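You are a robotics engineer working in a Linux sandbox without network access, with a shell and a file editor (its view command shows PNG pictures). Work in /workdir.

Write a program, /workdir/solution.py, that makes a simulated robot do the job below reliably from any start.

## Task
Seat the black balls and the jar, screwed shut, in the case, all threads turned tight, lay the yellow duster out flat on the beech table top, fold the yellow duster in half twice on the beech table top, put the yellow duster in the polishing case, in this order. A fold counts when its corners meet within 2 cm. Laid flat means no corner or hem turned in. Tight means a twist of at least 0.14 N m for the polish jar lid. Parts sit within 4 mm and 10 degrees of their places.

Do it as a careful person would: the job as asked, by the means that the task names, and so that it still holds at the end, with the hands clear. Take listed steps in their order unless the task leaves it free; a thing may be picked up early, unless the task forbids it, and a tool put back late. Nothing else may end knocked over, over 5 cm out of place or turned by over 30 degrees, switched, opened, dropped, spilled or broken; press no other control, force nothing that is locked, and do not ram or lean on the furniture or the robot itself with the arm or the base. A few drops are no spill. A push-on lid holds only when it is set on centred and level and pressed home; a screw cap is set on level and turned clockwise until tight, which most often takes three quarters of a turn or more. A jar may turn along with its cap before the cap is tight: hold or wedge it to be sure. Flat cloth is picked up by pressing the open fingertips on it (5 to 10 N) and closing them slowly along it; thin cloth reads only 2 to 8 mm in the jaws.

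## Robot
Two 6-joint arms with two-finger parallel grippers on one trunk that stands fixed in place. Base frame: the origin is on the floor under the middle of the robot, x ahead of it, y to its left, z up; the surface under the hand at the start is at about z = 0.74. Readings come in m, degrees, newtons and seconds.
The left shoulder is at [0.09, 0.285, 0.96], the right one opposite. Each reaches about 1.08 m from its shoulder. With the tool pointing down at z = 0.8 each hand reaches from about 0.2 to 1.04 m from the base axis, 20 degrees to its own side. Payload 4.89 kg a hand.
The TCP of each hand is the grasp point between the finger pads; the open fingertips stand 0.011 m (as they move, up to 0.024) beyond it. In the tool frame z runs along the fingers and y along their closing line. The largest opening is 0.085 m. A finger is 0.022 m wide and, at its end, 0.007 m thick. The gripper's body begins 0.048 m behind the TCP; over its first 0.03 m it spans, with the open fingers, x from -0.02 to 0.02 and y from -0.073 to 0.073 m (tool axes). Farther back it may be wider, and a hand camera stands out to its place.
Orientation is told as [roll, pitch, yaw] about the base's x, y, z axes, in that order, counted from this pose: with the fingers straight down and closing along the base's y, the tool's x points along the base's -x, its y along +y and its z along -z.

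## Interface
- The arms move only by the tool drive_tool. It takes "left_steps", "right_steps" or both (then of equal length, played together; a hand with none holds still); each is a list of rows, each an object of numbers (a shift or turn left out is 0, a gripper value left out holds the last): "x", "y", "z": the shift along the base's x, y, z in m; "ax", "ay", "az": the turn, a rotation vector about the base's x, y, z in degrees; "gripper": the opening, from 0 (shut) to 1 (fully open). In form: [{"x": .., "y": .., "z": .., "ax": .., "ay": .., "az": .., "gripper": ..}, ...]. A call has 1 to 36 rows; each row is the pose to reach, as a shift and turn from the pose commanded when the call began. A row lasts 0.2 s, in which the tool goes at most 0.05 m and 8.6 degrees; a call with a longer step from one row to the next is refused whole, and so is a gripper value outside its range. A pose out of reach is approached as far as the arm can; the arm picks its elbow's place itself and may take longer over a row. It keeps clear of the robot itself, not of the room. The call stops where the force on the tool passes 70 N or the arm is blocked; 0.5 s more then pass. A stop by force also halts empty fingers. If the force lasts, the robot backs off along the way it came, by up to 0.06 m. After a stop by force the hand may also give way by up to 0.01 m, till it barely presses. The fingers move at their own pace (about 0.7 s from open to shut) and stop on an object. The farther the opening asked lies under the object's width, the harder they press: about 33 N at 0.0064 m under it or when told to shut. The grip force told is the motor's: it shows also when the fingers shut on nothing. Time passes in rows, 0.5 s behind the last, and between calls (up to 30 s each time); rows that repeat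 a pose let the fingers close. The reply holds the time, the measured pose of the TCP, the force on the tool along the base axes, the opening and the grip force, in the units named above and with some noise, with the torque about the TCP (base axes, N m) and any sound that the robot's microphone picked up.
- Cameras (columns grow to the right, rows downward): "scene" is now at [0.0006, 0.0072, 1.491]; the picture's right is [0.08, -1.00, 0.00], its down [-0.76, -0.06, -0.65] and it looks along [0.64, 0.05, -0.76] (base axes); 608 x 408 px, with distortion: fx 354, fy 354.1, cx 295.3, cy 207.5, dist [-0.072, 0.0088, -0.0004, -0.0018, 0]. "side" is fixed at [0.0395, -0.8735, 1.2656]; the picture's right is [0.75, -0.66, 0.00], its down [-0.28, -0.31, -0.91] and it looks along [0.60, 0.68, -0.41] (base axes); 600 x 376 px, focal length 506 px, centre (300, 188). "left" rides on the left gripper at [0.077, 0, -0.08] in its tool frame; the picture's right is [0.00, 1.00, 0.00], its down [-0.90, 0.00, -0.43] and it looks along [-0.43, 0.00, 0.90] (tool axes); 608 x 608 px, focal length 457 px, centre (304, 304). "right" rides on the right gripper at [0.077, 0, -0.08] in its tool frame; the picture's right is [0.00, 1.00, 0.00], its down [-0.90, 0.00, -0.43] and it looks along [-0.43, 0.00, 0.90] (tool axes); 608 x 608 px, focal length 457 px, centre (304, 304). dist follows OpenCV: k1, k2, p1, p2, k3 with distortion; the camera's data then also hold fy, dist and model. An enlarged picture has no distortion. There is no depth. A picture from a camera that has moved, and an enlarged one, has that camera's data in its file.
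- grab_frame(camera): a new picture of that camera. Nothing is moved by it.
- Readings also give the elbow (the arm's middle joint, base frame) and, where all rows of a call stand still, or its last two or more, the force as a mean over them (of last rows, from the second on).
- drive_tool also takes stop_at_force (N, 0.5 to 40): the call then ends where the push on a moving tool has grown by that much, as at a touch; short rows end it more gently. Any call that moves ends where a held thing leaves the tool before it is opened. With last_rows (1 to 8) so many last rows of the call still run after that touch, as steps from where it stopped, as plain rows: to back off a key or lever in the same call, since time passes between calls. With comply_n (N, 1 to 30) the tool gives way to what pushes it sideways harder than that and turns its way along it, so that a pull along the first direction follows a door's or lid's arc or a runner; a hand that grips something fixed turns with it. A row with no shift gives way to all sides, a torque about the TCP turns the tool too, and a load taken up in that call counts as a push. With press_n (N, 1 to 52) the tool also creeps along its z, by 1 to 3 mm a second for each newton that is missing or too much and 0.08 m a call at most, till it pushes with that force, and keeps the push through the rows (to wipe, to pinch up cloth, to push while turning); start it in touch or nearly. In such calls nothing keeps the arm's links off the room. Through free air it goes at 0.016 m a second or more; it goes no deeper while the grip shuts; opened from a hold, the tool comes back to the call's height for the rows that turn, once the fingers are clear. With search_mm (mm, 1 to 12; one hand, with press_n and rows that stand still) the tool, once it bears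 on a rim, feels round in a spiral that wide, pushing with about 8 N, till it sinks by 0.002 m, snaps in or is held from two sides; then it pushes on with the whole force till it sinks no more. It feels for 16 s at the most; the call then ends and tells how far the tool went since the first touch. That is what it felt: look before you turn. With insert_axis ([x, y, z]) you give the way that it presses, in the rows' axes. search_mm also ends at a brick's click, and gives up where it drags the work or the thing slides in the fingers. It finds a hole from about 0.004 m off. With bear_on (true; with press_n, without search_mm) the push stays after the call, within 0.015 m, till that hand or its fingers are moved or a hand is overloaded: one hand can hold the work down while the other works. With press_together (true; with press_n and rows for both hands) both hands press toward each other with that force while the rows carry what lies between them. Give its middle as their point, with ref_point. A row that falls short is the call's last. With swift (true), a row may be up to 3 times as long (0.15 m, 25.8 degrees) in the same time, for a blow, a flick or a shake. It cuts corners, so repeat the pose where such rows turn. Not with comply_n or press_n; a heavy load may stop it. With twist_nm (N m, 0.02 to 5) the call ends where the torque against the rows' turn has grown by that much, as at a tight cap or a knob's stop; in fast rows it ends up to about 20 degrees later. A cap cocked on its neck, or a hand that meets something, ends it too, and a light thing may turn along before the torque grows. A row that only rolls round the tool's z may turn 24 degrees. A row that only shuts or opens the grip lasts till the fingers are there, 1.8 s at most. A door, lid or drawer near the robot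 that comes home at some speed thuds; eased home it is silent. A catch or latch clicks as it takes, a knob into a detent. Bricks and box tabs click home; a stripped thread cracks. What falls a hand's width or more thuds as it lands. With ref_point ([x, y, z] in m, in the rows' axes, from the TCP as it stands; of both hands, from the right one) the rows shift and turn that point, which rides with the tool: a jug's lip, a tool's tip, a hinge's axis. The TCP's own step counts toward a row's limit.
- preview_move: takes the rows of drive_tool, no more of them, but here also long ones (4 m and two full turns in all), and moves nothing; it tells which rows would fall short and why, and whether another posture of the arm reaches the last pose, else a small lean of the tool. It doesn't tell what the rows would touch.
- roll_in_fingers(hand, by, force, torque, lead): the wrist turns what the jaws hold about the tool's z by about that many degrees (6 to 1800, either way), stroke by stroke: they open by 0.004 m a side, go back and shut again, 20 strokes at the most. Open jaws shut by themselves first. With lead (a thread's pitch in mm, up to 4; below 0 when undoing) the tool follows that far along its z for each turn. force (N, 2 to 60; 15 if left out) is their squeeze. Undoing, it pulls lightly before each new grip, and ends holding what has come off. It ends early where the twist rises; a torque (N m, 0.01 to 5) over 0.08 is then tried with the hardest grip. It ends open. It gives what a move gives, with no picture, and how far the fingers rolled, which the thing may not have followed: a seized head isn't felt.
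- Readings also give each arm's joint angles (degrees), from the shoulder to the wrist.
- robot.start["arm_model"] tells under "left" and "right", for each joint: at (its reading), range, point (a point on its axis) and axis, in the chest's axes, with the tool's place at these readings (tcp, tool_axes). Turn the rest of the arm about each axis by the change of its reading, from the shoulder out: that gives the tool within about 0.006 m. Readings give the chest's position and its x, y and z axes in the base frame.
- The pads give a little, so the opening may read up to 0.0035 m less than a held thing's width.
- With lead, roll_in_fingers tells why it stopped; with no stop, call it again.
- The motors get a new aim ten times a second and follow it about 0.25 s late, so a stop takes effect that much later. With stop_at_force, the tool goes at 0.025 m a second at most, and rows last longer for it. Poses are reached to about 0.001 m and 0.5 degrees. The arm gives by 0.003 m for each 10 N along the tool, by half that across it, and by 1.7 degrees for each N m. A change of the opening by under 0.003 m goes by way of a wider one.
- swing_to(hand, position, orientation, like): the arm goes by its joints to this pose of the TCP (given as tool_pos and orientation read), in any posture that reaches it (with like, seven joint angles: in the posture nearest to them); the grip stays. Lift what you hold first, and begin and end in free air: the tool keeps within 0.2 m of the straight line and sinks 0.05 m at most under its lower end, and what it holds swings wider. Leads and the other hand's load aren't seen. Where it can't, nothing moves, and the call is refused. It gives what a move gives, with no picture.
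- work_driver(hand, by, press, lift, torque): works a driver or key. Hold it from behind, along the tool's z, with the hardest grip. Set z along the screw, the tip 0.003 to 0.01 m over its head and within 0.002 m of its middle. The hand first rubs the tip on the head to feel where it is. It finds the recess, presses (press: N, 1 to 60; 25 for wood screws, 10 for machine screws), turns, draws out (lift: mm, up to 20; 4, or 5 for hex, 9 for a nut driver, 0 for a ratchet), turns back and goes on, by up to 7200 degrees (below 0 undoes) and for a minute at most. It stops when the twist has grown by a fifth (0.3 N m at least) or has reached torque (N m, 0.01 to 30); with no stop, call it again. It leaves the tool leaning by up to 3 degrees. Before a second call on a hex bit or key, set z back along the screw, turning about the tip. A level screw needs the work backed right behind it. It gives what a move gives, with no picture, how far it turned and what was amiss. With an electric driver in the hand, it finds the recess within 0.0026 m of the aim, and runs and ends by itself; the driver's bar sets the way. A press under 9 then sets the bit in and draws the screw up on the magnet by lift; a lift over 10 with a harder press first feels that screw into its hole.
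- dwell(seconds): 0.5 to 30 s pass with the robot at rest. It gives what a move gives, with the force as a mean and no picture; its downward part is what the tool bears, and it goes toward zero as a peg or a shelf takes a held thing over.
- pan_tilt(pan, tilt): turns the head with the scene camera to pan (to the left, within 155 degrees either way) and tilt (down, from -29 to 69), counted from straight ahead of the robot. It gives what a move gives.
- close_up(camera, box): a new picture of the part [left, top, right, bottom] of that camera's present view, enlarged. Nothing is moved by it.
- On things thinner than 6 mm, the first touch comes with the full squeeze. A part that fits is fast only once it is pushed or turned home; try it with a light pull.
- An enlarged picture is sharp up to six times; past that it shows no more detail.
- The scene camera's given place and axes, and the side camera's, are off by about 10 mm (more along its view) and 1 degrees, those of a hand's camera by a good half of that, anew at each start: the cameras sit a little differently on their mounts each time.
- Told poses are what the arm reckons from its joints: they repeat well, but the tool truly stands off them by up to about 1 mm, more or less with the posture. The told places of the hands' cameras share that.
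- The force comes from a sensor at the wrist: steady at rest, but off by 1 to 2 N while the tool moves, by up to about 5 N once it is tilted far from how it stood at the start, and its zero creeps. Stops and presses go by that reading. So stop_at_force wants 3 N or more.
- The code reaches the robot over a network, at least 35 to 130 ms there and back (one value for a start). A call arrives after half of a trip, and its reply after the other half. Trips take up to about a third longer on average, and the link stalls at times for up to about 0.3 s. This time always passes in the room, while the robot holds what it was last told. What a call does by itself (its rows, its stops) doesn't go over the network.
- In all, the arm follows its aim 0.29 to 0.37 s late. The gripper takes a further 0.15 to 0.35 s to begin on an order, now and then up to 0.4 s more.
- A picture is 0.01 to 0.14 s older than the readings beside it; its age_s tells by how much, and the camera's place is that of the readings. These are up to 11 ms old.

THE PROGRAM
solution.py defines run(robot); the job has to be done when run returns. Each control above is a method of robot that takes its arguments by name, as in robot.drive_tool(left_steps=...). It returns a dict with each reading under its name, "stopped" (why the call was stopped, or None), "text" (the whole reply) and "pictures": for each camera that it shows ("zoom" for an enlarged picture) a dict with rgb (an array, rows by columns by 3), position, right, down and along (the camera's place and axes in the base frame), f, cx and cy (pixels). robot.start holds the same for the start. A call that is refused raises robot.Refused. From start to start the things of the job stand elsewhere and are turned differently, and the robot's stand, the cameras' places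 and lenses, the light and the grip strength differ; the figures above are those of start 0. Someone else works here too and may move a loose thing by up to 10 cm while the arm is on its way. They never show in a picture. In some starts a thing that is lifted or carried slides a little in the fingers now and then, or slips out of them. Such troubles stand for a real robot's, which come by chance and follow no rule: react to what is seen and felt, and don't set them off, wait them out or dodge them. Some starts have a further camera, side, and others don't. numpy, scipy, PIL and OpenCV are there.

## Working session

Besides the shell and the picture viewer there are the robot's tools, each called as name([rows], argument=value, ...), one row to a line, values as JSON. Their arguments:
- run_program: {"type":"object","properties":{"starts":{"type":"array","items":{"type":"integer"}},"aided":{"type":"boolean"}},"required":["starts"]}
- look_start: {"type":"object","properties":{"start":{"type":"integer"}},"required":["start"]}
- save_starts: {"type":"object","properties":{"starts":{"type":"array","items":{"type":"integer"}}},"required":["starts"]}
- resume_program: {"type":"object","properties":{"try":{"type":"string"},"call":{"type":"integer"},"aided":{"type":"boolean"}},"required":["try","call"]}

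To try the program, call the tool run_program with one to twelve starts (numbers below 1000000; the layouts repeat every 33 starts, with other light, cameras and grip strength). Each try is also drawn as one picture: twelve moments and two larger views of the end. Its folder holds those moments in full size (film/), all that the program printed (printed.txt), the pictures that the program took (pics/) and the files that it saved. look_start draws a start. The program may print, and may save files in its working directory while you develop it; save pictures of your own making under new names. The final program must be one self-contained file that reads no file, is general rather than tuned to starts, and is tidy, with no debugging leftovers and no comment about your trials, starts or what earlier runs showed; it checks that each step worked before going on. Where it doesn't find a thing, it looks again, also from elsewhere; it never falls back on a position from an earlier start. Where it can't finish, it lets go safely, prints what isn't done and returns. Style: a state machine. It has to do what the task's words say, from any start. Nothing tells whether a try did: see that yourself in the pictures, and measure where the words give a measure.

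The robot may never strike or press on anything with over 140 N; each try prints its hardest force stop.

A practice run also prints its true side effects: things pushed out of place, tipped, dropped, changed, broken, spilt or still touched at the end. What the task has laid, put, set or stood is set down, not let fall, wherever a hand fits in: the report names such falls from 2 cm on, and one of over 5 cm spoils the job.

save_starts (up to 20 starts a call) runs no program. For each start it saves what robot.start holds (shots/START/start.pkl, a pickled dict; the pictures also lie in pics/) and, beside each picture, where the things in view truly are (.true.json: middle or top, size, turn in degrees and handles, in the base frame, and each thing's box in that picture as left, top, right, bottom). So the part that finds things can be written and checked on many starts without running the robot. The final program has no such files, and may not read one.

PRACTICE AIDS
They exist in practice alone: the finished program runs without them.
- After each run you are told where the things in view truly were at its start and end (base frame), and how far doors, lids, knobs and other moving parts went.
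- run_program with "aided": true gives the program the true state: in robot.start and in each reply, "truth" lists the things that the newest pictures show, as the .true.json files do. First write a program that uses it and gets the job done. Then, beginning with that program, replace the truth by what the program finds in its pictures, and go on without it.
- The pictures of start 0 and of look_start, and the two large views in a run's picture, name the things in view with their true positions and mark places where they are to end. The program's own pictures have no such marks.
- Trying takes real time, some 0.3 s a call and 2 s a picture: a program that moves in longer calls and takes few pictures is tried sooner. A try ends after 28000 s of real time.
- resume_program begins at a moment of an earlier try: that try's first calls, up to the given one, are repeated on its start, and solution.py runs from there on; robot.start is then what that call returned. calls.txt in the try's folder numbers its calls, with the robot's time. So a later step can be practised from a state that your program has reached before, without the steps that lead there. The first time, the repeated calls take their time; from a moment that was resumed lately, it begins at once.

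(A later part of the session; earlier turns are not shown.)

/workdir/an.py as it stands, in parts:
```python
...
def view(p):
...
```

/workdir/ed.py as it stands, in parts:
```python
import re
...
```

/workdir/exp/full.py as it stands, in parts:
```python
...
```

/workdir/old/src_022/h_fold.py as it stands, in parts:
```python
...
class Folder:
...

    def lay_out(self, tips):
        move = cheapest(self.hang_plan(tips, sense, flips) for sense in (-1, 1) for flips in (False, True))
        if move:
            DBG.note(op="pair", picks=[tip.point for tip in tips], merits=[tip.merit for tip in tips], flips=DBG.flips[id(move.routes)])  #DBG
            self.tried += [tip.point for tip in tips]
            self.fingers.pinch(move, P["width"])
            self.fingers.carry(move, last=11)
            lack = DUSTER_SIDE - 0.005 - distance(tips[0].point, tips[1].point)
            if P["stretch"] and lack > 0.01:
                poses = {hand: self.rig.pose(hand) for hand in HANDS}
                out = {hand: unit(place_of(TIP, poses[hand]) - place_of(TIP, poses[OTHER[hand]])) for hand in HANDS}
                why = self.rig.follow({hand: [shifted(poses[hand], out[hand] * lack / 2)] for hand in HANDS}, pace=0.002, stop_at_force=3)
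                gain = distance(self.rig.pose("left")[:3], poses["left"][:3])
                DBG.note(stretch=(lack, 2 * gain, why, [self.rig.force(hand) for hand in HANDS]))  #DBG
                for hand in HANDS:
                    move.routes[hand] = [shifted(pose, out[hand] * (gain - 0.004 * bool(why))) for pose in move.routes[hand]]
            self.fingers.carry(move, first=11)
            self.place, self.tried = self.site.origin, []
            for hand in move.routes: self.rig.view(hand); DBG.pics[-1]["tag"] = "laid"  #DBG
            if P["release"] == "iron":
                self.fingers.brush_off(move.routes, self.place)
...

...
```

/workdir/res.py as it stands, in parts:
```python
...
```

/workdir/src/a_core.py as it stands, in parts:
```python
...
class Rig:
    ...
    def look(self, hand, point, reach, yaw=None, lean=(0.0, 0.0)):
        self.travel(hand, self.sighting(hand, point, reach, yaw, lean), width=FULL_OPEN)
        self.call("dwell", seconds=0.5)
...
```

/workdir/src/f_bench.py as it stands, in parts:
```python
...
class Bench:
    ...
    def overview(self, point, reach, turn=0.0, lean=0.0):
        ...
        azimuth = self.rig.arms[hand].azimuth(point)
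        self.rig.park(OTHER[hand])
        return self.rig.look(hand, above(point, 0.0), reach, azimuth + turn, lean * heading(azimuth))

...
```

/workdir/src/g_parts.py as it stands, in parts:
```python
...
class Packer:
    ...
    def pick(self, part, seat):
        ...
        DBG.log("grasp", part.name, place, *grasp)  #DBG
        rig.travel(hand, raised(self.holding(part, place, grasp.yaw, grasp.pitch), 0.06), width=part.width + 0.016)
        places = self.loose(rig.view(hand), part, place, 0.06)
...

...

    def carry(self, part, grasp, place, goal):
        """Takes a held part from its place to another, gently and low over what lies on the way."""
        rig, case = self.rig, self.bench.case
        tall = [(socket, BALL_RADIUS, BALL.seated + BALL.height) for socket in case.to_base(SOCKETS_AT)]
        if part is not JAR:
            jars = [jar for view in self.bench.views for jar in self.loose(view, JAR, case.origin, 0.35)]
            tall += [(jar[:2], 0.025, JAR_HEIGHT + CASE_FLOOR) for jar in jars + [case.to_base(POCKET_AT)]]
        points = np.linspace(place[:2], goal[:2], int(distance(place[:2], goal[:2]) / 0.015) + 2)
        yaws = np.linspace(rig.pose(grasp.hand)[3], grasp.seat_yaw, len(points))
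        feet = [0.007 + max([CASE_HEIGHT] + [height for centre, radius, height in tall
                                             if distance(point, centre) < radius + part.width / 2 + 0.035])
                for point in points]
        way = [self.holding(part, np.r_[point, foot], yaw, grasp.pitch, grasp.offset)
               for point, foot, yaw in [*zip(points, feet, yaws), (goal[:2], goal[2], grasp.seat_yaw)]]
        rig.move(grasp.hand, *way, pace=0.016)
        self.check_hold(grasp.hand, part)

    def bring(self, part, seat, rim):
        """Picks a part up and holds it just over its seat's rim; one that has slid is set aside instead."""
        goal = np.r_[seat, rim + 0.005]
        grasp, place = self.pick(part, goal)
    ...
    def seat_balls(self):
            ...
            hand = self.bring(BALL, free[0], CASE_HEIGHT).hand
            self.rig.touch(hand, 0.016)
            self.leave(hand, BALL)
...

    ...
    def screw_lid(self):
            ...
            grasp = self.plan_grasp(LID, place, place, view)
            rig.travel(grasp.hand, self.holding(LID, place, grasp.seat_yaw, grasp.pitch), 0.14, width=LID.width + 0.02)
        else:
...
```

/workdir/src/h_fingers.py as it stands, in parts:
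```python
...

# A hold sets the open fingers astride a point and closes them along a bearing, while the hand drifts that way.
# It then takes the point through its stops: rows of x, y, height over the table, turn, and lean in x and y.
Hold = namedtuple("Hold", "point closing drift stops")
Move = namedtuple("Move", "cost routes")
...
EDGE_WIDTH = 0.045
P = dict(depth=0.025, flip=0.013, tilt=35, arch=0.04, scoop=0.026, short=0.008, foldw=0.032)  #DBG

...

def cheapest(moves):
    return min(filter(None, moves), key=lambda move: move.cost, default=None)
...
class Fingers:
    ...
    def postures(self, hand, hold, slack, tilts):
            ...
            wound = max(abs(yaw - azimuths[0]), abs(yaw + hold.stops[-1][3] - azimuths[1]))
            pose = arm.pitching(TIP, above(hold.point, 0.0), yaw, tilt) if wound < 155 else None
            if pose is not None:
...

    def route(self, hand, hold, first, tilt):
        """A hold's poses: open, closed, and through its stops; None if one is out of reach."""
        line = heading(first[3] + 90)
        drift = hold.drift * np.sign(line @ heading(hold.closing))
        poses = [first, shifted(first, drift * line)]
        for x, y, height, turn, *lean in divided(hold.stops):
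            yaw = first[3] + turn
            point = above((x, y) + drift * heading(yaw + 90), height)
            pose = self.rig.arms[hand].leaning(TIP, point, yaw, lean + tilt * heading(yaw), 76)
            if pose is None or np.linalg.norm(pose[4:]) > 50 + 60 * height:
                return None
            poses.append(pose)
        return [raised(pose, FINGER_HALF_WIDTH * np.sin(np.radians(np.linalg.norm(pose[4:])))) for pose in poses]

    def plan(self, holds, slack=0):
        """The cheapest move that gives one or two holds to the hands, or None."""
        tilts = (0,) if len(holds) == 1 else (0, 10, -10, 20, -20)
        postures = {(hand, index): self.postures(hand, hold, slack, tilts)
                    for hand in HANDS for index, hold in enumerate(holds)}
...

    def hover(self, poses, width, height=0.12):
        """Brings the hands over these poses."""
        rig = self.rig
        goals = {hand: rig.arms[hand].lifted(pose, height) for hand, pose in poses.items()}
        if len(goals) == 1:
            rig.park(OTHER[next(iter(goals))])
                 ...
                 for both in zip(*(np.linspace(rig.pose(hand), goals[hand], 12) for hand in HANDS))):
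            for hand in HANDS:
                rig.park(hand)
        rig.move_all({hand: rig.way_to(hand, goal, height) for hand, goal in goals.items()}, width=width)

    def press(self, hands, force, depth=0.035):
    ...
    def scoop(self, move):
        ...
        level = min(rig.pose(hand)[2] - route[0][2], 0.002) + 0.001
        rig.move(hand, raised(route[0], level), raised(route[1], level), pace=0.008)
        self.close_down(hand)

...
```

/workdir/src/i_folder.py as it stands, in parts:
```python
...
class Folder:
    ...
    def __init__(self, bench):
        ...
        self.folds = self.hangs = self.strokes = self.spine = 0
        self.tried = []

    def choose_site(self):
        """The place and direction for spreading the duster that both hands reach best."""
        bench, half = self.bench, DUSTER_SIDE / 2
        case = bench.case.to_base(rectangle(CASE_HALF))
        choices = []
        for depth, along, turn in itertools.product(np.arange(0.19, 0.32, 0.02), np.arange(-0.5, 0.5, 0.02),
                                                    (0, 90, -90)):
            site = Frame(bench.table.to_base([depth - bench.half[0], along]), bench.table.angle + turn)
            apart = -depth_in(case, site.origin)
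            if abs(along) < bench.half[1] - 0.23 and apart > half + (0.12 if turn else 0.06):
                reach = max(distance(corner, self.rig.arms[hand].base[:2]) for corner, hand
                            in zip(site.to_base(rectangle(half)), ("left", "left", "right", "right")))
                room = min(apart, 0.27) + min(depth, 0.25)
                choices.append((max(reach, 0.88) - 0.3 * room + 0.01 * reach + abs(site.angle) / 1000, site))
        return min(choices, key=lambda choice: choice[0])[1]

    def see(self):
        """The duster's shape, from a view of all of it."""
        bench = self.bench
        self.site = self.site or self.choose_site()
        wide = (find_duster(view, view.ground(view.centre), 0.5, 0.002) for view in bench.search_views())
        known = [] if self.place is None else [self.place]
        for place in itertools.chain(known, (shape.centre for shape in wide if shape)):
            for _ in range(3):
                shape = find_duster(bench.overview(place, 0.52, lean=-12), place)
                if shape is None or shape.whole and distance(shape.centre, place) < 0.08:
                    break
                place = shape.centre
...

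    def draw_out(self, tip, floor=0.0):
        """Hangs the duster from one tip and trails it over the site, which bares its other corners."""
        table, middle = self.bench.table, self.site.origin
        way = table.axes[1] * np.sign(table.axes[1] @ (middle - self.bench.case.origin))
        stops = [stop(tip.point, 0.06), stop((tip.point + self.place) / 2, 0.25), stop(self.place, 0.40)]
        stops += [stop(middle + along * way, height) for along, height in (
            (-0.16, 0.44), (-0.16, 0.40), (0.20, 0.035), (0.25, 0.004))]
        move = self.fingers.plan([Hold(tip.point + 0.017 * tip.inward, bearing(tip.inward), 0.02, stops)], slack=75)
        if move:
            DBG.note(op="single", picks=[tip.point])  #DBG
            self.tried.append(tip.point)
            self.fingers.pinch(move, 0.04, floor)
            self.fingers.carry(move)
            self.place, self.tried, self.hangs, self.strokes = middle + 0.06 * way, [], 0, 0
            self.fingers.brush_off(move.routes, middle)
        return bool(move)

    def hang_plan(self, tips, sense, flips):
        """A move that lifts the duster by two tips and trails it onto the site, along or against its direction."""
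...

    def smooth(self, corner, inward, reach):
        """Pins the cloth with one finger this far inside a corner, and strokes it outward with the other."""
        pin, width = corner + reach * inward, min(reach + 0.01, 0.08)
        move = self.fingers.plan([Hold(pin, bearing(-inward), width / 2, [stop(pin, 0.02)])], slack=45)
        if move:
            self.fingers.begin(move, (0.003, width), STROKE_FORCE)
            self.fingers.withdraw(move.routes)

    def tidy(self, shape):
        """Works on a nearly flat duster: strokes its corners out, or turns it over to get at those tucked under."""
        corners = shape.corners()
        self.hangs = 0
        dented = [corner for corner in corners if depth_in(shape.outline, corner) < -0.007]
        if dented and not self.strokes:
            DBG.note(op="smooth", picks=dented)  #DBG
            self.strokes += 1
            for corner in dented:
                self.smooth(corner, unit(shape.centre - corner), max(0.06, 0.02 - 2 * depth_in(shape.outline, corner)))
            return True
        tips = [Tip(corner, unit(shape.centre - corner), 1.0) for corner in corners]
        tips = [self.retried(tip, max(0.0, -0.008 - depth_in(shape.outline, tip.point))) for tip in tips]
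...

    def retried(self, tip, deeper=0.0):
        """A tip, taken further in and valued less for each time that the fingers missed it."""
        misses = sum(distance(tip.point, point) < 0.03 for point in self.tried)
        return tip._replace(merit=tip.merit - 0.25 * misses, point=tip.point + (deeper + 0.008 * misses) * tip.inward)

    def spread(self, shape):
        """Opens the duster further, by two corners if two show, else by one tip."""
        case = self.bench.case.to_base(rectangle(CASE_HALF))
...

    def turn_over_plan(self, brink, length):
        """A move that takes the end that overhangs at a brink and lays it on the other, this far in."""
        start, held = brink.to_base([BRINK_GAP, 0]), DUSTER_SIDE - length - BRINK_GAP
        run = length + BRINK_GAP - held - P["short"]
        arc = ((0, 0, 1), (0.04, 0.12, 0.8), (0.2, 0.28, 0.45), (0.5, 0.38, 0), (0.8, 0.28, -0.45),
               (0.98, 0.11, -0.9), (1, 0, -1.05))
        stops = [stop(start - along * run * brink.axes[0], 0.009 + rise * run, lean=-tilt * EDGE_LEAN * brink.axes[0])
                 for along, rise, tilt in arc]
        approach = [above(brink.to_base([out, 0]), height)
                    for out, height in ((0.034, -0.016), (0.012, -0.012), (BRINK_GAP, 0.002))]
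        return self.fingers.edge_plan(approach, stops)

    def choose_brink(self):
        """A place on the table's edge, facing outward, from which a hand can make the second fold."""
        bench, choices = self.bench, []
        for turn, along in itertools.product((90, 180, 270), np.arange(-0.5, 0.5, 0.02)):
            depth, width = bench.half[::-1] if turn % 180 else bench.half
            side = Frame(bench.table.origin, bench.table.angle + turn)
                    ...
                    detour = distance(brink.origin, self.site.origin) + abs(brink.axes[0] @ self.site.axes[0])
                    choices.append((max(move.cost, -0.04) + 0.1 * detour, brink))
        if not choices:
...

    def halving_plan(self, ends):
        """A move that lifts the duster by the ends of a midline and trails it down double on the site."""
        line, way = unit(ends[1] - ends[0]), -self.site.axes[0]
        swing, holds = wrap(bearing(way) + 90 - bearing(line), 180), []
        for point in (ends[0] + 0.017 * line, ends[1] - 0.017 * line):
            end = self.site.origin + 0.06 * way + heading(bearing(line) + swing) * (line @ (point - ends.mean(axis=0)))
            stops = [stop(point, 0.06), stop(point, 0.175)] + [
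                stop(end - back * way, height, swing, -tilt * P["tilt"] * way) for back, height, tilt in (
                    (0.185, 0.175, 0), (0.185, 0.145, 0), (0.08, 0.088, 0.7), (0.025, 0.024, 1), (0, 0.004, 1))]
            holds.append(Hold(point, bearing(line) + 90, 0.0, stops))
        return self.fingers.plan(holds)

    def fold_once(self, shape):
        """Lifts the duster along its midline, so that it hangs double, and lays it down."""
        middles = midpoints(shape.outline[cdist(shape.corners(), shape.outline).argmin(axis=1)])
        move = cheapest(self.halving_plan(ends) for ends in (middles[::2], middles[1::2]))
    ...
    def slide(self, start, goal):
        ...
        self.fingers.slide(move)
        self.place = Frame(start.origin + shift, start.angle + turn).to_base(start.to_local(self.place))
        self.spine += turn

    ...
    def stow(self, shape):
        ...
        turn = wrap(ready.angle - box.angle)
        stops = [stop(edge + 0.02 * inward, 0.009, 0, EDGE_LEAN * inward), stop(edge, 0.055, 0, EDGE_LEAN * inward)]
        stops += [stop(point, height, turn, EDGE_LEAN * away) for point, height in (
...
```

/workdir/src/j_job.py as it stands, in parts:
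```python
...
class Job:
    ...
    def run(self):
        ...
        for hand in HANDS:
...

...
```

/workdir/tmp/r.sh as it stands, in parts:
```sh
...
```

View /workdir/tmp/m.png

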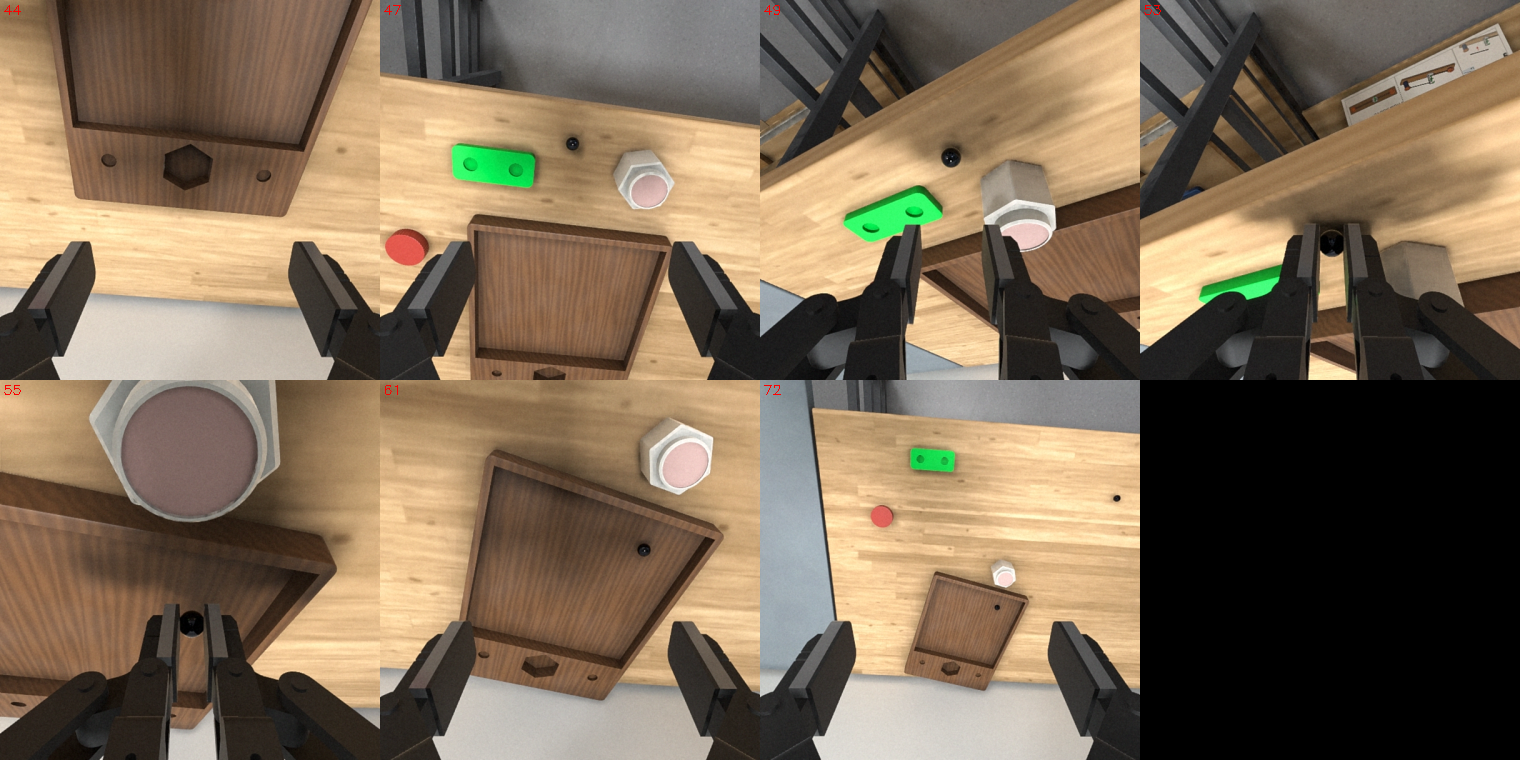

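```bash
cd /workdir && cp -r src old/src_2240 && cat > tmp/ed1.py <<'E'
from ed import *
fn('a_core.py','travel','''
    def travel(self, goals, height=0.11, width=None):
        """Takes hands to poses by ways that keep this high over the table; a hand with none draws back."""
        if any(goal is None for goal in goals.values()):
            raise Setback("a pose is out of reach")
        ways = {hand: self.way_to(hand, goals.get(hand, self.rest(hand)), height) for hand in HANDS}
        crossings = zip(*(np.linspace(*way[:2], 12)[1:] for way in ways.values()))
        if goals and any(self.gap(dict(zip(HANDS, poses))) < 0.015 for poses in crossings):
            self.travel({})
            ways = {hand: self.way_to(hand, goal, height) for hand, goal in goals.items()}
        self.move_all(ways, width=width)
''')
fn('a_core.py','park','''
    def rest(self, hand):
        """A hand's pose on its own side, out of the other's way and view."""
        arm = self.arms[hand]
        place = above(arm.base[:2] + 0.48 * heading(self.facing + (15 if hand == "left" else -15)), 0.3)
        return np.r_[place, arm.azimuth(place), 0, 0]
''')
sub('a_core.py','self.travel(hand, self.sighting(hand, point, reach, yaw, lean), width=FULL_OPEN)','self.travel({hand: self.sighting(hand, point, reach, yaw, lean)}, width=FULL_OPEN)')
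sub('f_bench.py','        self.rig.park(OTHER[hand])\n','')
sub('g_parts.py','rig.travel(hand, raised(self.holding(part, place, grasp.yaw, grasp.pitch), 0.06), width','rig.travel({hand: raised(self.holding(part, place, grasp.yaw, grasp.pitch), 0.06)}, width')
sub('g_parts.py','rig.travel(grasp.hand, self.holding(LID, place, grasp.seat_yaw, grasp.pitch), 0.14, width=LID.width + 0.02)','rig.travel({grasp.hand: self.holding(LID, place, grasp.seat_yaw, grasp.pitch)}, 0.14, LID.width + 0.02)')
sub('j_job.py','''        for hand in HANDS:
            with contextlib.suppress(Setback, self.rig.robot.Refused):
                self.rig.park(hand)
''','''        with contextlib.suppress(Setback, self.rig.robot.Refused):
            self.rig.travel({})
''')
fn('g_parts.py','carry','''
    def carry(self, part, grasp, place, goal):
        """Takes a held part from its place to another, gently and just clear of what may stand on the way."""
        rig, case = self.rig, self.bench.case
        tall = [(socket, BALL_RADIUS, BALL.seated + BALL.height) for socket in SOCKETS_AT]
        tall += [] if part is JAR else [(POCKET_AT, 0.025, JAR.seated + JAR_HEIGHT)]

        def clearance(local):
            heights = [height for centre, radius, height in tall
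                       if distance(local, centre) < radius + part.width / 2 + 0.035]
            jar_may_be_loose = part is BALL and (abs(local) > CASE_HALF - 0.01).any()
            return max(max(heights, default=CASE_HEIGHT) + 0.007, (JAR_HEIGHT + 0.003) * jar_may_be_loose)

        points = np.linspace(place[:2], goal[:2], int(distance(place[:2], goal[:2]) / 0.015) + 2)
        yaws = np.linspace(rig.pose(grasp.hand)[3], grasp.seat_yaw, len(points))
        stations = [(np.r_[point, clearance(case.to_local(point))], yaw) for point, yaw in zip(points, yaws)]
        way = [self.holding(part, *station, grasp.pitch, grasp.offset) for station in [*stations, (goal, yaws[-1])]]
        rig.move(grasp.hand, *way, pace=0.016)
        self.check_hold(grasp.hand, part)
''')
sub('g_parts.py','self.rig.touch(hand, 0.016)','self.rig.touch(hand, 0.03)')

F='h_fingers.py'
sub(F,'''# A hold sets the open fingers astride a point and closes them along a bearing, while the hand drifts that way.
# It then takes the point through its stops: rows of x, y, height over the table, turn, and lean in x and y.''',
'''# A hold closes the fingers along a bearing: astride a point or, with a sweep, one finger from that point to the other.
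# It then takes the point through its stops: rows of x, y, height over the table, turn, and lean in x and y.''')
sub(F,'"point closing drift stops"','"point closing sweep stops"')
sub(F,'''pose = arm.pitching(TIP, above(hold.point, 0.0), yaw, tilt) if wound < 155 else None''',
'''middle = above(hold.point + hold.sweep / 2 * heading(hold.closing + turn), 0.0)
            pose = arm.pitching(TIP, middle, yaw, tilt) if wound < 155 else None''')
fn(F,'route','''
    def route(self, hand, hold, first, tilt):
        """A hold's poses: open, closed, and through its stops; None if one is out of reach."""
        arm, line = self.rig.arms[hand], heading(first[3] + 90)
        sweep = hold.sweep * np.sign(line @ heading(hold.closing))
        poses = [first, shifted(first, sweep / 2 * line)]
        for x, y, height, turn, *lean in divided(hold.stops):
            yaw = first[3] + turn
            point = above((x, y) + sweep * heading(yaw + 90), height)
            if height < 0.021 and not any(lean):
                pose = arm.pitching(TIP, point, yaw, tilt, 44)
            else:
                pose = arm.leaning(TIP, point, yaw, lean + tilt * heading(yaw), 76)
            if pose is None or np.linalg.norm(pose[4:]) > 50 + 60 * height:
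                return None
            poses.append(pose)
        return [raised(pose, FINGER_HALF_WIDTH * np.sin(np.radians(np.linalg.norm(pose[4:])))) for pose in poses]
''')
fn(F,'hover','''
    def hover(self, poses, width, height=0.12):
        """Brings the hands over these poses."""
        self.rig.travel({hand: self.rig.arms[hand].lifted(pose, height) for hand, pose in poses.items()}, height, width)
''')

F='i_folder.py'
fn(F,'choose_site','''
    def choose_site(self):
        """The place and direction for spreading the duster that both hands reach best."""
        bench, choices = self.bench, []
        for along, turn in itertools.product(np.arange(-0.5, 0.5, 0.02), range(-60, 61, 30)):
            depth = 0.05 + DUSTER_SIDE / 2 * abs(heading(turn)).sum()
            site = Frame(bench.table.to_base([depth - bench.half[0], along]), bench.table.angle + turn)
            corners = site.to_base(rectangle(DUSTER_SIDE / 2))
            room = self.room_by_case(site.origin) - 0.002 * abs(turn)
            if abs(along) < bench.half[1] - 0.23 and room > 0.21:
                reach = max(distance(corner, self.rig.arms[hand].base[:2]) for corner, hand in zip(corners[::3], HANDS))
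                choices.append((max(reach, 0.9) + 0.01 * reach - 0.3 * min(room, 0.27) + abs(turn) / 900, site))
        return min(choices, key=lambda choice: choice[0])[1]

    def trail(self, length):
        """Frames and heights that let this much hanging cloth down before the table and draw it onto the edge."""
        table, site = self.bench.table, self.site
        slant = (site.angle - table.angle) / 2
        depth, along = table.to_local(site.origin) + (self.bench.half[0], 0)
        edge = table.to_base([-self.bench.half[0], along - depth * np.tan(np.radians(slant))])
        before = Frame(edge - 0.04 * table.axes[0], table.angle)
        return [(before, length + 0.05), (before, length - 0.08),
                (Frame(edge + 0.2 * length * table.axes[0], table.angle + 0.7 * slant), 0.05)]

    def ahead(self, along):
        return Frame(self.site.to_base([along, 0]), self.site.angle)
''')
fn(F,'draw_out','''
    def draw_out(self, tip, floor=0.0):
        """Hangs the duster from one tip and draws it over the table's edge, which bares its other corners."""
        table = self.bench.table
        stops = [stop(tip.point, 0.06), stop((tip.point + self.place) / 2, 0.25), stop(self.place, 0.40)]
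        stops += [stop(frame.origin, height) for frame, height in self.trail(0.38)]
        end = stops[-1][:2] + 0.34 * table.axes[0] + 0.08 * self.away()
        stops += [stop(end, 0.022)]
        move = self.fingers.plan([Hold(tip.point - 0.003 * tip.inward, bearing(tip.inward), 0.04, stops)], slack=45)
        if move:
            DBG.note(op="single", picks=[tip.point], cost=move.cost)  #DBG
            self.tried.append(tip.point)
            self.fingers.pinch(move, 0.04, floor)
            self.fingers.carry(move, pace=0.035)
            self.place, self.tried, self.held, self.hangs = self.site.origin, [], [], 0
            self.fingers.brush_off(move.routes, self.place, 0.03, -0.012)
        return bool(move)
''')
fn(F,'hang_plan','''
    def hang_plan(self, tips):
        """A move that lifts the duster by two tips and draws it over the table's edge onto the site, same side up."""
        a, b = (tip.point for tip in tips)
        body = heading(bearing(a - b) + 90)
        body *= np.sign(body @ (self.place - a))
        first, holds = Frame((a + b) / 2, bearing(-body)), []
        if abs(wrap(self.bench.table.angle - first.angle)) > 135:
            return None
        way = [(Frame(first.origin + 0.02 * body, first.angle), 0.04),
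               (Frame((first.origin + self.place) / 2, first.angle), 0.24),
               *self.trail(DUSTER_SIDE), (self.ahead(0.15), 0.02), (self.ahead(0.138), 0.004)]
        for tip in tips:
            side = np.sign(wrap(bearing(body) - bearing(first.origin - tip.point)))
            point = tip.point + P["depth"] * tip.inward
            holds.append(Hold(point, bearing(body) - 30 * side, PINCH_WIDTH, carried(point, first, way)))
        return self.fingers.plan(holds, slack=60)
''')
fn(F,'lay_out','''
    def lay_out(self, tips):
        """Hangs the duster by two tips and lays it out; tells whether the hands could reach them."""
        move = self.hang_plan(tips)
        if move is None:
            return False
        DBG.note(op="pair", picks=[tip.point for tip in tips], cost=move.cost, ends=[r[-1] for r in move.routes.values()])  #DBG
        self.tried += [tip.point for tip in tips]
        self.fingers.pinch(move, PINCH_WIDTH)
        self.hangs += 1
        self.fingers.carry(move, last=11, pace=0.035)
        slack = DUSTER_SIDE - 0.005 - distance(tips[0].point, tips[1].point)
        if slack > 0.01:
            move = self.fingers.stretch(move, slack)
        self.fingers.carry(move, first=11)
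        self.place, self.tried, self.strokes = self.site.origin, [], 0
        self.held = [place_of(TIP, route[-1])[:2] for route in move.routes.values()]
        self.fingers.unpinch(HANDS, self.place, PINCH_WIDTH)
        return True
''')
fn(F,'smooth','''
    def smooth(self, corner, inward, reach):
        """Pins the cloth with one finger this far inside a corner, and strokes it lightly outward with the other."""
        move = self.fingers.plan([Hold(corner, bearing(inward), reach, [stop(corner, 0.03)])], slack=30)
        if move:
            (hand, route), = move.routes.items()
            poses = [shifted(pose, np.r_[np.zeros(4), -P["skim"] * inward]) for pose in route[1::-1]]
            self.fingers.begin(move._replace(routes={hand: poses}), (0.003, reach), STROKE_FORCE + 2)
            self.fingers.withdraw([hand])
''')
fn(F,'tidy','''
    def tidy(self, shape):
        """Strokes out the corners of a nearly flat duster that fall short; tells whether there were any."""
        dents = [(corner, -depth_in(shape.outline, corner)) for corner in shape.corners()]
        dents = [(corner, dent) for corner, dent in dents if 0.007 < dent < 0.05]
        self.strokes += 1
        for corner, dent in dents:
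            DBG.note(op="smooth", picks=[d[0] for d in dents])  #DBG
            inward = unit(shape.centre - corner)
            self.smooth(corner + max(0.0, 2 * dent - 0.065) * inward, inward, min(0.08, 0.04 + 2 * dent))
        return bool(dents)
''')
fn(F,'retried','''
    def retried(self, tip, deeper=0.0):
        """A tip, taken further in and valued less for each time that the fingers missed it."""
        misses = sum(distance(tip.point, point) < 0.03 for point in self.tried)
        point = self.bench.on_table(tip.point + (deeper + 0.008 * misses) * tip.inward, 0.0)
        return Tip(point, tip.inward, tip.merit - 0.25 * misses)
''')
fn(F,'spread','''
    def pairs(self, shape, tips):
        """The pairs of tips that may be the ends of one hem, the likeliest first."""
        pairs = []
        for a, b in itertools.combinations(tips, 2):
            span = distance(a.point, b.point)
            across = Frame(a.point, bearing(b.point - a.point)).to_local(shape.outline)[:, 1]
            again = sum(distance(tip.point, point) < 0.06 for tip in (a, b) for point in self.held) >= 2
            merit = a.merit + b.merit + 3 * min(span, 0.28) - 12 * min(across.max(), -across.min()) - again
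            if 0.15 < span < 0.315 and merit > 0.7:
                pairs.append((merit, (a, b)))
        return [pair for _, pair in sorted(pairs, key=lambda pair: -pair[0])]

    def spread(self, shape):
        """Opens the duster further, by two corners if two show, else by one tip."""
        if self.folds:
            self.folds, self.hangs = 0, 9
        if min(map(self.room_by_case, shape.outline[::10])) < 0.005:
            tips = [self.retried(tip, 0.03) for tip in shape.tips()]
            if any(self.draw_out(tip, CASE_HEIGHT) for tip in sorted(tips, key=lambda tip: -tip.merit)):
                return
        if shape.cover > 0.88 and not self.strokes and self.tidy(shape):
            return
        tips = [self.retried(tip) for tip in shape.tips() if self.room_by_case(tip.point) > 0.025]
        patience = np.interp(shape.cover, (0.28, 0.6, 0.75, 0.9), (0, 2, 5, 9))
        if self.hangs < patience and any(map(self.lay_out, self.pairs(shape, tips)[:5])):
            return
        if not any(map(self.draw_out, sorted(tips, key=lambda tip: -tip.merit - 6 * distance(tip.point, shape.centre)))):
            raise Setback("no tip of the duster is in reach")
''')
sub('h_fingers.py','def cheapest(','''def carried(point, first, way):
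    """The stops of a point that rides with a frame through a list of frames and heights."""
    turns = np.unwrap([0] + [frame.angle - first.angle for frame, _ in way], period=360)[1:]
    return [stop(frame.to_base(first.to_local(point)), height, turn) for (frame, height), turn in zip(way, turns)]


def cheapest(''')
sub('h_fingers.py','depth=0.025, flip=0.013,','depth=0.015, skim=1.8, brink=70,')
fn(F,'halving_plan','''
    def halving_plan(self, ends):
        """A move that lifts the duster by the ends of a midline and draws it, doubled, onto the site."""
        line, angle = unit(ends[1] - ends[0]), self.bench.table.angle
        first = Frame(ends.mean(axis=0), angle + wrap(bearing(line) + 90 - angle, 180))
        way = [(first, 0.06), (first, 0.18), *self.trail(DUSTER_SIDE / 2), (self.ahead(0.01), 0.025),
               (self.ahead(0.035), 0.004)]
        holds = []
        for point in (ends[0] + 0.017 * line, ends[1] - 0.017 * line):
            stops = np.array(carried(point, first, way))
            stops[-3:, 4:] = -P["tilt"] * self.site.axes[0]
            holds.append(Hold(point, first.angle, 0.0, stops))
        move = self.fingers.plan(holds)
        return move and move._replace(cost=move.cost + abs(first.angle - angle) / 60)
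''')
E
python3 - < tmp/ed1.py; python3 build.py dbg exp/full.py; cat > tmp/d.py <<'E'
from an import *
from mock import Mock
import time,lib
for s in (0,31,10,17,23,13,20,6,3):
    k=lib._K[s]; ang=-45*(s==10); tb=Frame(k[2:],ang); cs=tb.to_base([-.03,-.315])
    rig=Rig(Mock(s));b=Bench(rig);f=Folder(b);b.table=tb;b.half=np.array([.287,.595]);b.case=Frame(cs,ang);rig.facing=ang
    f.site=f.choose_site();f.place=f.site.origin;C=f.site.to_base(rectangle(.146));o=[s,tb.to_local(f.site.origin).round(2),f.site.angle-ang]; f.held=[]
    T=[Tip(c,unit(f.place-c),1) for c in C]
    for nm,i,j in(('L',0,1),('R',2,3),('F',3,0),('N',1,2)):
        t=time.time(); m=f.hang_plan([T[i],T[j]]); o.append(nm+(':%.1f'%m.cost+str([(round(wrap(r[-1][3]+90-f.site.angle,180)),round(np.linalg.norm(r[-1][4:]))) for r in m.routes.values()]).replace(' ','') if m else '-')+'(%.0fs)'%(time.time()-t))
    def do(g,C):
        DBG.seen={}; f.place=C.mean(0)
        try: g(Shape(resampled(C,.001)))
        except Setback as e: o.append(str(e))
        o.append('%s:%.1f'%(DBG.seen.get('op'),DBG.seen.get('cost') or 0)); return DBG.seen.get('op')
    do(f.spread,C); do(f.spread,Frame(k[:2],20).to_base(rectangle(.06)))
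    do(f.fold_once,C); br=f.choose_brink(); m=f.turn_over_plan(br,.265); o+=[tb.to_local(br.origin).round(2),list(m.routes),round(m.cost,3)]
    while do(f.fold_twice,Frame(f.place,f.site.angle+f.spine).to_base(rectangle(np.array([.073,.146]))))=='slide' and len(o)<24: pass
    while do(f.stow,Frame(f.place,f.spine).to_base(rectangle(.073)))=='slide' and len(o)<26: pass
    print(*o)
E
python3 - < tmp/d.py
```

```text
0 [-0.09  0.06] 0.0 L:3.8[(30,0),(30,0)](1s) R:1.6[(-30,0),(30,10)](1s) F:0.1[(-30,0),(30,0)](1s) N-(0s) pair:0.1 single:0.0 fold1:0.4 [-0.1  0.6] ['left'] -0.143 slide:0.0 fold2:0.0 slide:0.0 stow:0.0
31 [-0.09  0.  ] 0.0 L-(1s) R-(2s) F:2.5[(-30,22),(30,0)](1s) N-(0s) pair:2.5 single:1.0 fold1:2.2 [-0.18  0.6 ] ['left'] -0.018 slide:0.0 fold2:0.0 slide:0.0 stow:0.0
10 [-0.04  0.18] 60.0 L-(0s) R-(1s) F:2.3[(-30,0),(30,24)](1s) N-(1s) pair:2.3 single:0.0 fold1:3.1 [-0.29  0.14] ['right'] -0.043 slide:0.0 fold2:0.0 slide:0.0 stow:0.0
17 [-0.09  0.06] 0.0 L:0.6[(-30,0),(30,0)](1s) R:1.6[(-30,0),(30,10)](1s) F:0.1[(-30,0),(30,0)](1s) N-(0s) pair:0.1 single:0.0 fold1:0.3 [-0.1  0.6] ['left'] -0.252 slide:0.0 fold2:0.0 slide:0.0 stow:0.0
23 [-0.09  0.06] 0.0 L-(1s) R:1.9[(-30,0),(15,10)](1s) F:0.1[(-30,0),(30,0)](0s) N-(0s) pair:0.1 single:0.1 fold1:0.6 [-0.1  0.6] ['left'] -0.073 slide:0.0 fold2:0.0 slide:0.0 stow:0.0
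13 [-0.09  0.12] 0.0 L:6.2[(30,10),(30,20)](2s) R:6.2[(-30,20),(-30,10)](2s) F:0.1[(-30,0),(30,0)](2s) N-(0s) pair:0.1 single:0.9 fold1:1.4 [-0.1  0.6] ['left'] -0.082 slide:0.0 fold2:0.0 slide:0.0 slide:0.0 stow:0.0
20 [-0.09  0.  ] 0.0 L-(1s) R:3.6[(-30,20),(15,0)](1s) F:1.1[(-30,10),(30,0)](1s) N-(0s) pair:1.1 single:0.6 fold1:1.6 [-0.16  0.6 ] ['left'] -0.041 slide:0.0 fold2:0.0 slide:0.0 stow:0.0
6 [-0.09  0.06] 0.0 L:1.5[(-30,0),(30,10)](1s) R:1.5[(-30,0),(30,10)](1s) F:0.1[(-30,0),(30,0)](1s) N-(0s) pair:0.1 single:0.0 fold1:0.3 [-0.1  0.6] ['left'] -0.246 slide:0.0 fold2:0.0 slide:0.0 stow:0.0
3 [-0.09  0.02] 0.0 L:4.8[(30,0),(30,10)](1s) R:3.1[(-30,10),(0,0)](1s) F:0.1[(-30,0),(30,0)](1s) N-(0s) pair:0.1 single:0.3 fold1:0.8 [-0.1  0.6] ['left'] -0.094 slide:0.0 fold2:0.0 slide:0.0 stow:0.0
```

```bash
cd /workdir && cat > tmp/ed2.py <<'E'
from ed import *
F='i_folder.py'
sub(F,'''        self.tried = []
''','''        self.tried, self.held, self.turned = [], [], False
''')
fn(F,'hang_plan','''
    def hem(self, tips):
        """The frame midway between two tips that faces away from the rest of the duster."""
        a, b = (tip.point for tip in tips)
        out = heading(bearing(a - b) + 90)
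        return Frame((a + b) / 2, bearing(out * np.sign(out @ (a - self.place))))

    def hang_plan(self, tips):
        """A move that lifts the duster by two tips and draws it over the table's edge onto the site, same side up."""
        hem, holds = self.hem(tips), []
        if abs(wrap(self.bench.table.angle - hem.angle)) > 110:
            return None
        way = [(Frame(hem.to_base([-0.02, 0]), hem.angle), 0.04),
               (Frame((hem.origin + self.place) / 2, hem.angle), 0.24),
               *self.trail(DUSTER_SIDE), (self.ahead(0.15), 0.02), (self.ahead(0.138), 0.004)]
        for tip in tips:
            point = tip.point + P["depth"] * tip.inward
            closing = hem.angle + 180 + P["g"] * np.sign(hem.to_local(point)[1])
            holds.append(Hold(point, closing, PINCH_WIDTH, carried(point, hem, way)))
        return self.fingers.plan(holds, slack=45)
''')
sub('h_fingers.py','skim=1.8,','skim=1.8, g=20,')
sub(F,'''        if move is None:
            return False
        DBG.note(op="pair"''','''        if not self.turned and (move is None or move.cost > 2.6):
            self.turned = True
            self.slide(Frame(self.place, self.hem(tips).angle), self.ahead(-0.02))
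            return True
        if move is None:
            return False
        DBG.note(op="pair"''')
sub(F,'''"""Hangs the duster by two tips and lays it out; tells whether the hands could reach them."""''','''"""Lays the duster out by two tips, or first turns it for that; tells whether either could be done."""''')
sub(F,'self.place, self.tried, self.strokes = self.site.origin, [], 0','self.place, self.tried, self.strokes, self.turned = self.site.origin, [], 0, False')
sub(F,'self.place, self.tried, self.held, self.hangs = self.site.origin, [], [], 0','self.place, self.tried, self.held, self.hangs, self.turned = self.site.origin, [], [], 0, False')
sub(F,'''        self.place = Frame(start.origin + shift, start.angle + turn).to_base(start.to_local(self.place))
''','''        end = Frame(start.origin + shift, start.angle + turn)
        self.place, *self.held = end.to_base(start.to_local([self.place, *self.held]))
''')
fn(F,'turn_over_plan','''
    def turn_over_plan(self, brink, length):
        """A move that takes the end that overhangs at a brink and lays it on the other, this far in."""
        start, held = brink.to_base([BRINK_GAP, 0]), DUSTER_SIDE - length - BRINK_GAP
        run = length + BRINK_GAP - held - P["short"]
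        approach = [above(brink.to_base([out, 0]), height)
                    for out, height in ((0.045, -0.028), (BRINK_GAP + 0.003, -0.026), (BRINK_GAP, 0.002))]
        for first in range(P["brink"], EDGE_LEAN - 1, -7):
            arc = ((0, 0, first), (0.04, 0.12, 0.75 * first), (0.2, 0.28, 22), (0.5, 0.38, 0), (0.8, 0.28, -22),
                   (0.98, 0.11, -45), (1, 0, -52))
            move = self.fingers.edge_plan(approach, [
                stop(start - along * run * brink.axes[0], 0.009 + rise * run, lean=-lean * brink.axes[0])
                for along, rise, lean in arc])
            if move:
                return move._replace(cost=-first)
        return None
''')
sub(F,'max(move.cost, -0.04) + 0.1 * detour','move.cost + 30 * detour')
F='h_fingers.py'
sub(F,'''pace=0.008)
        self.close_down(hand)''','''pace=0.008)
        self.close_down(hand, P["lift"])''')
sub(F,'g=20,','g=20, lift=0.015,')
fn(F,'close_down','''
    def close_down(self, hand, rise=0.001):
        """Shuts the upper finger on the lower one, which keeps its place but for a rise."""
        DBG.pic(hand, "pinched")  #DBG
        pose = self.rig.pose(hand)
        yaw, lean = pose[3], pose[4:]
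        anchor = place_of(lower_tip(yaw, lean, EDGE_WIDTH), pose)
        rows = []
        for step, width in enumerate(np.r_[np.linspace(EDGE_WIDTH, 0, 10), 0, 0], 1):
            goal = pose_with(lower_tip(yaw, lean, width), raised(anchor, rise * min(step / 3, 1)), yaw, lean)
            rows.append(self.rig.row(pose, goal, width))
        self.rig.call("drive_tool", **{hand + "_steps": rows})
        self.check_hold([hand])
''')
sub('i_folder.py','stop(edge + 0.02 * inward, 0.009, 0,','stop(edge + 0.02 * inward, 0.009 + P["lift"], 0,')
E
python3 - < tmp/ed2.py; python3 build.py dbg exp/full.py; python3 - < tmp/d.py | cut -d' ' -f1,5-
cat > exp/e23.py <<'E'
def run(robot):
    rig,b,f=RESTORE(robot,SNAP); F=f.fingers; f.site=f.choose_site()
    try:
        sh=f.see(); C=sh.corners(); T=sorted(sorted(sh.tips(),key=lambda t:-t.merit)[:4],key=lambda t:t.point[1])
        f.slide(Frame(sh.centre,0),Frame(f.site.origin,90)); sh=f.see()
        T=sorted(sorted(sh.tips(),key=lambda t:-t.merit)[:4],key=lambda t:-t.point[0])
        f.lay_out(T[:2]); sh=f.see(); f.fold_once(sh)
        while f.folds==1: f.fold_twice(f.see())
        for i in range(3):
            sh=f.see()
            if f.is_stowed(sh): break
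            f.stow(sh)
        else: f.see()
    finally: DBG.save()
E
python3 res.py 018_start78 182 exp/e23.py
```

```text
0 0.0 L:3.3[(25,0),(20,0)](1s) R:1.4[(-20,10),(20,0)](1s) F:0.2[(-20,0),(20,0)](1s) N-(0s) pair:0.2 single:0.0 fold1:0.4 [-0.1  0.6] ['left'] -70 slide:0.0 fold2:0.0 slide:0.0 stow:0.0
31  ] 0.0 L-(1s) R:5.4[(-20,24),(-25,10)](1s) F:2.9[(-20,24),(20,0)](1s) N-(0s) slide:0.0 single:1.0 fold1:2.2 [-0.18  0.6 ] ['left'] -49 slide:0.0 fold2:0.0 slide:0.0 stow:0.0
10 60.0 L-(0s) R-(0s) F:2.3[(-20,0),(20,24)](0s) N-(0s) pair:2.3 single:0.0 fold1:3.1 [-0.29  0.18] ['right'] -70 slide:0.0 fold2:0.0 slide:0.0 stow:0.0
17 0.0 L:0.8[(-20,0),(20,0)](1s) R:1.4[(-20,0),(20,10)](1s) F:0.1[(-20,0),(20,0)](0s) N-(0s) pair:0.1 single:0.0 fold1:0.3 [-0.1  0.6] ['left'] -70 slide:0.0 fold2:0.0 slide:0.0 stow:0.0
23 0.0 L-(1s) R:1.3[(-20,10),(20,0)](1s) F:0.2[(-20,0),(20,0)](0s) N-(0s) pair:0.2 single:0.1 fold1:0.6 [-0.12  0.6 ] ['left'] -70 slide:0.0 fold2:0.0 slide:0.0 stow:0.0
13 0.0 L:5.3[(25,0),(20,20)](1s) R:5.3[(-20,20),(-25,0)](1s) F:0.2[(-20,0),(20,0)](1s) N-(0s) pair:0.2 single:0.9 fold1:1.4 [-0.1  0.6] ['left'] -70 slide:0.0 fold2:0.0 slide:0.0 slide:0.0 stow:0.0
20  ] 0.0 L-(1s) R:2.5[(-20,10),(5,0)](1s) F:1.1[(-20,8),(20,0)](1s) N-(0s) pair:1.1 single:0.6 fold1:1.6 [-0.18  0.6 ] ['left'] -63 slide:0.0 fold2:0.0 slide:0.0 stow:0.0
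6 0.0 L:1.2[(-5,0),(20,0)](1s) R:1.5[(-20,0),(20,10)](1s) F:0.1[(-20,0),(20,0)](0s) N-(0s) pair:0.1 single:0.0 fold1:0.3 [-0.1  0.6] ['left'] -70 slide:0.0 fold2:0.0 slide:0.0 stow:0.0
3 0.0 L:4.3[(25,0),(20,10)](1s) R:2.6[(-20,10),(5,0)](1s) F:0.2[(-20,0),(20,0)](1s) N-(0s) pair:0.2 single:0.3 fold1:0.8 [-0.1  0.6] ['left'] -70 slide:0.0 fold2:0.0 slide:0.0 stow:0.0
[110, 125, 144, 163, 182, 200, 216, 238]
```

resume_program(try="018_start78", call=182, aided=true)

```text
start 78: the program crashed; ended at 467 s after 39 calls; force stops 0; side effects: polish cloth is still touched; picture: runs/034_start78/film.png
truly, at the start (base frame, m): polish jar middle [0.708, -0.464, 0.763], turned -115.0 degrees; black ball middle [0.599, -0.207, 0.746], turned -95.0 degrees; black ball middle [0.578, -0.326, 0.751], turned -79.0 degrees; polish jar lid middle [0.672, -0.104, 0.746], turned -151.0 degrees; yellow duster middle [0.776, 0.351, 0.762], its own corners [[0.786, 0.357, 0.74], [0.767, 0.25, 0.742], [0.723, 0.362, 0.765], [0.825, 0.466, 0.741]], 23% lying open; beech table top top [0.793, 0.03, 0.74], turned 90.0 degrees; polishing case top [0.729, -0.285, 0.745], turned -90.0 degrees; ball rest middle [0.571, -0.306, 0.744], turned 23.0 degrees; polishing case middle [0.763, -0.285, 0.75], turned -90.0 degrees
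truly, at the end (base frame, m): polish jar middle [0.856, -0.285, 0.767], turned -92.0 degrees; black ball middle [0.599, -0.207, 0.746], turned -95.0 degrees; black ball middle [0.578, -0.326, 0.751], turned -79.0 degrees; polish jar lid middle [0.856, -0.285, 0.788], turned 105.0 degrees; yellow duster middle [0.498, -0.003, 0.678], its own corners [[0.511, 0.032, 0.525], [0.526, 0.004, 0.535], [0.528, -0.119, 0.741], [0.517, -0.114, 0.741]], 14% lying open; beech table top top [0.793, 0.03, 0.74], turned 90.0 degrees; polishing case top [0.73, -0.285, 0.745], turned -90.0 degrees; ball rest middle [0.571, -0.306, 0.744], turned 23.0 degrees; polishing case middle [0.764, -0.285, 0.75], turned -90.0 degrees
Traceback (most recent call last):
  File "solution.py", line 1799, in run
    f.lay_out(T[:2]); sh=f.see(); f.fold_once(sh)
                                  ~~~~~~~~~~~^^^^
  File "solution.py", line 1558, in fold_once
    self.fingers.carry(move)
    ~~~~~~~~~~~~~~~~~~^^^^^^
  File "solution.py", line 1282, in carry
    self.rig.move_all({hand: route[first:last] for hand, route in move.routes.items()}, pace=pace)
    ~~~~~~~~~~~~~~~~~^^^^^^^^^^^^^^^^^^^^^^^^^^^^^^^^^^^^^^^^^^^^^^^^^^^^^^^^^^^^^^^^^^^^^^^^^^^^^
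  File "solution.py", line 293, in move_all
    raise Setback(stopped)
<run_path>.Setback: stopped in row 5 (left hand): the held thing left the tool; the commanded pose is now the measured one
```

```bash
cd /workdir; C=6 W=300 bash tmp/r.sh
```

```text
#3 t374.3 TRUE seen [[0.837, -0.05, 0.753], [0.832, 0.24, 0.752], [0.55, 0.236, 0.748], [0.551, -0.052, 0.741]] open 0.9800
#3 t374.3 NOTE op slide cost 0.0000
#12 t393.5 TRUE seen [[0.866, 0.188, 0.753], [0.632, 0.275, 0.751], [0.532, 0.105, 0.748], [0.742, -0.069, 0.741]] open 0.7700
#12 t393.5 NOTE op pair picks [[0.869, 0.1911], [0.7432, -0.066]] cost 0.3062 ends [[0.7912, 0.23, 0.7678, -70.0, 0.0, -0.0], [0.7935, -0.0082, 0.7678, 70.0, 0.0, 0.0]]
#29 t438.5 TRUE seen [[0.839, 0.258, 0.741], [0.565, 0.254, 0.753], [0.554, -0.032, 0.741], [0.844, -0.039, 0.741]] open 0.9700
#29 t438.5 NOTE op fold1 picks [[0.7028, 0.2375], [0.7007, -0.0139]] cost 0.5598
```

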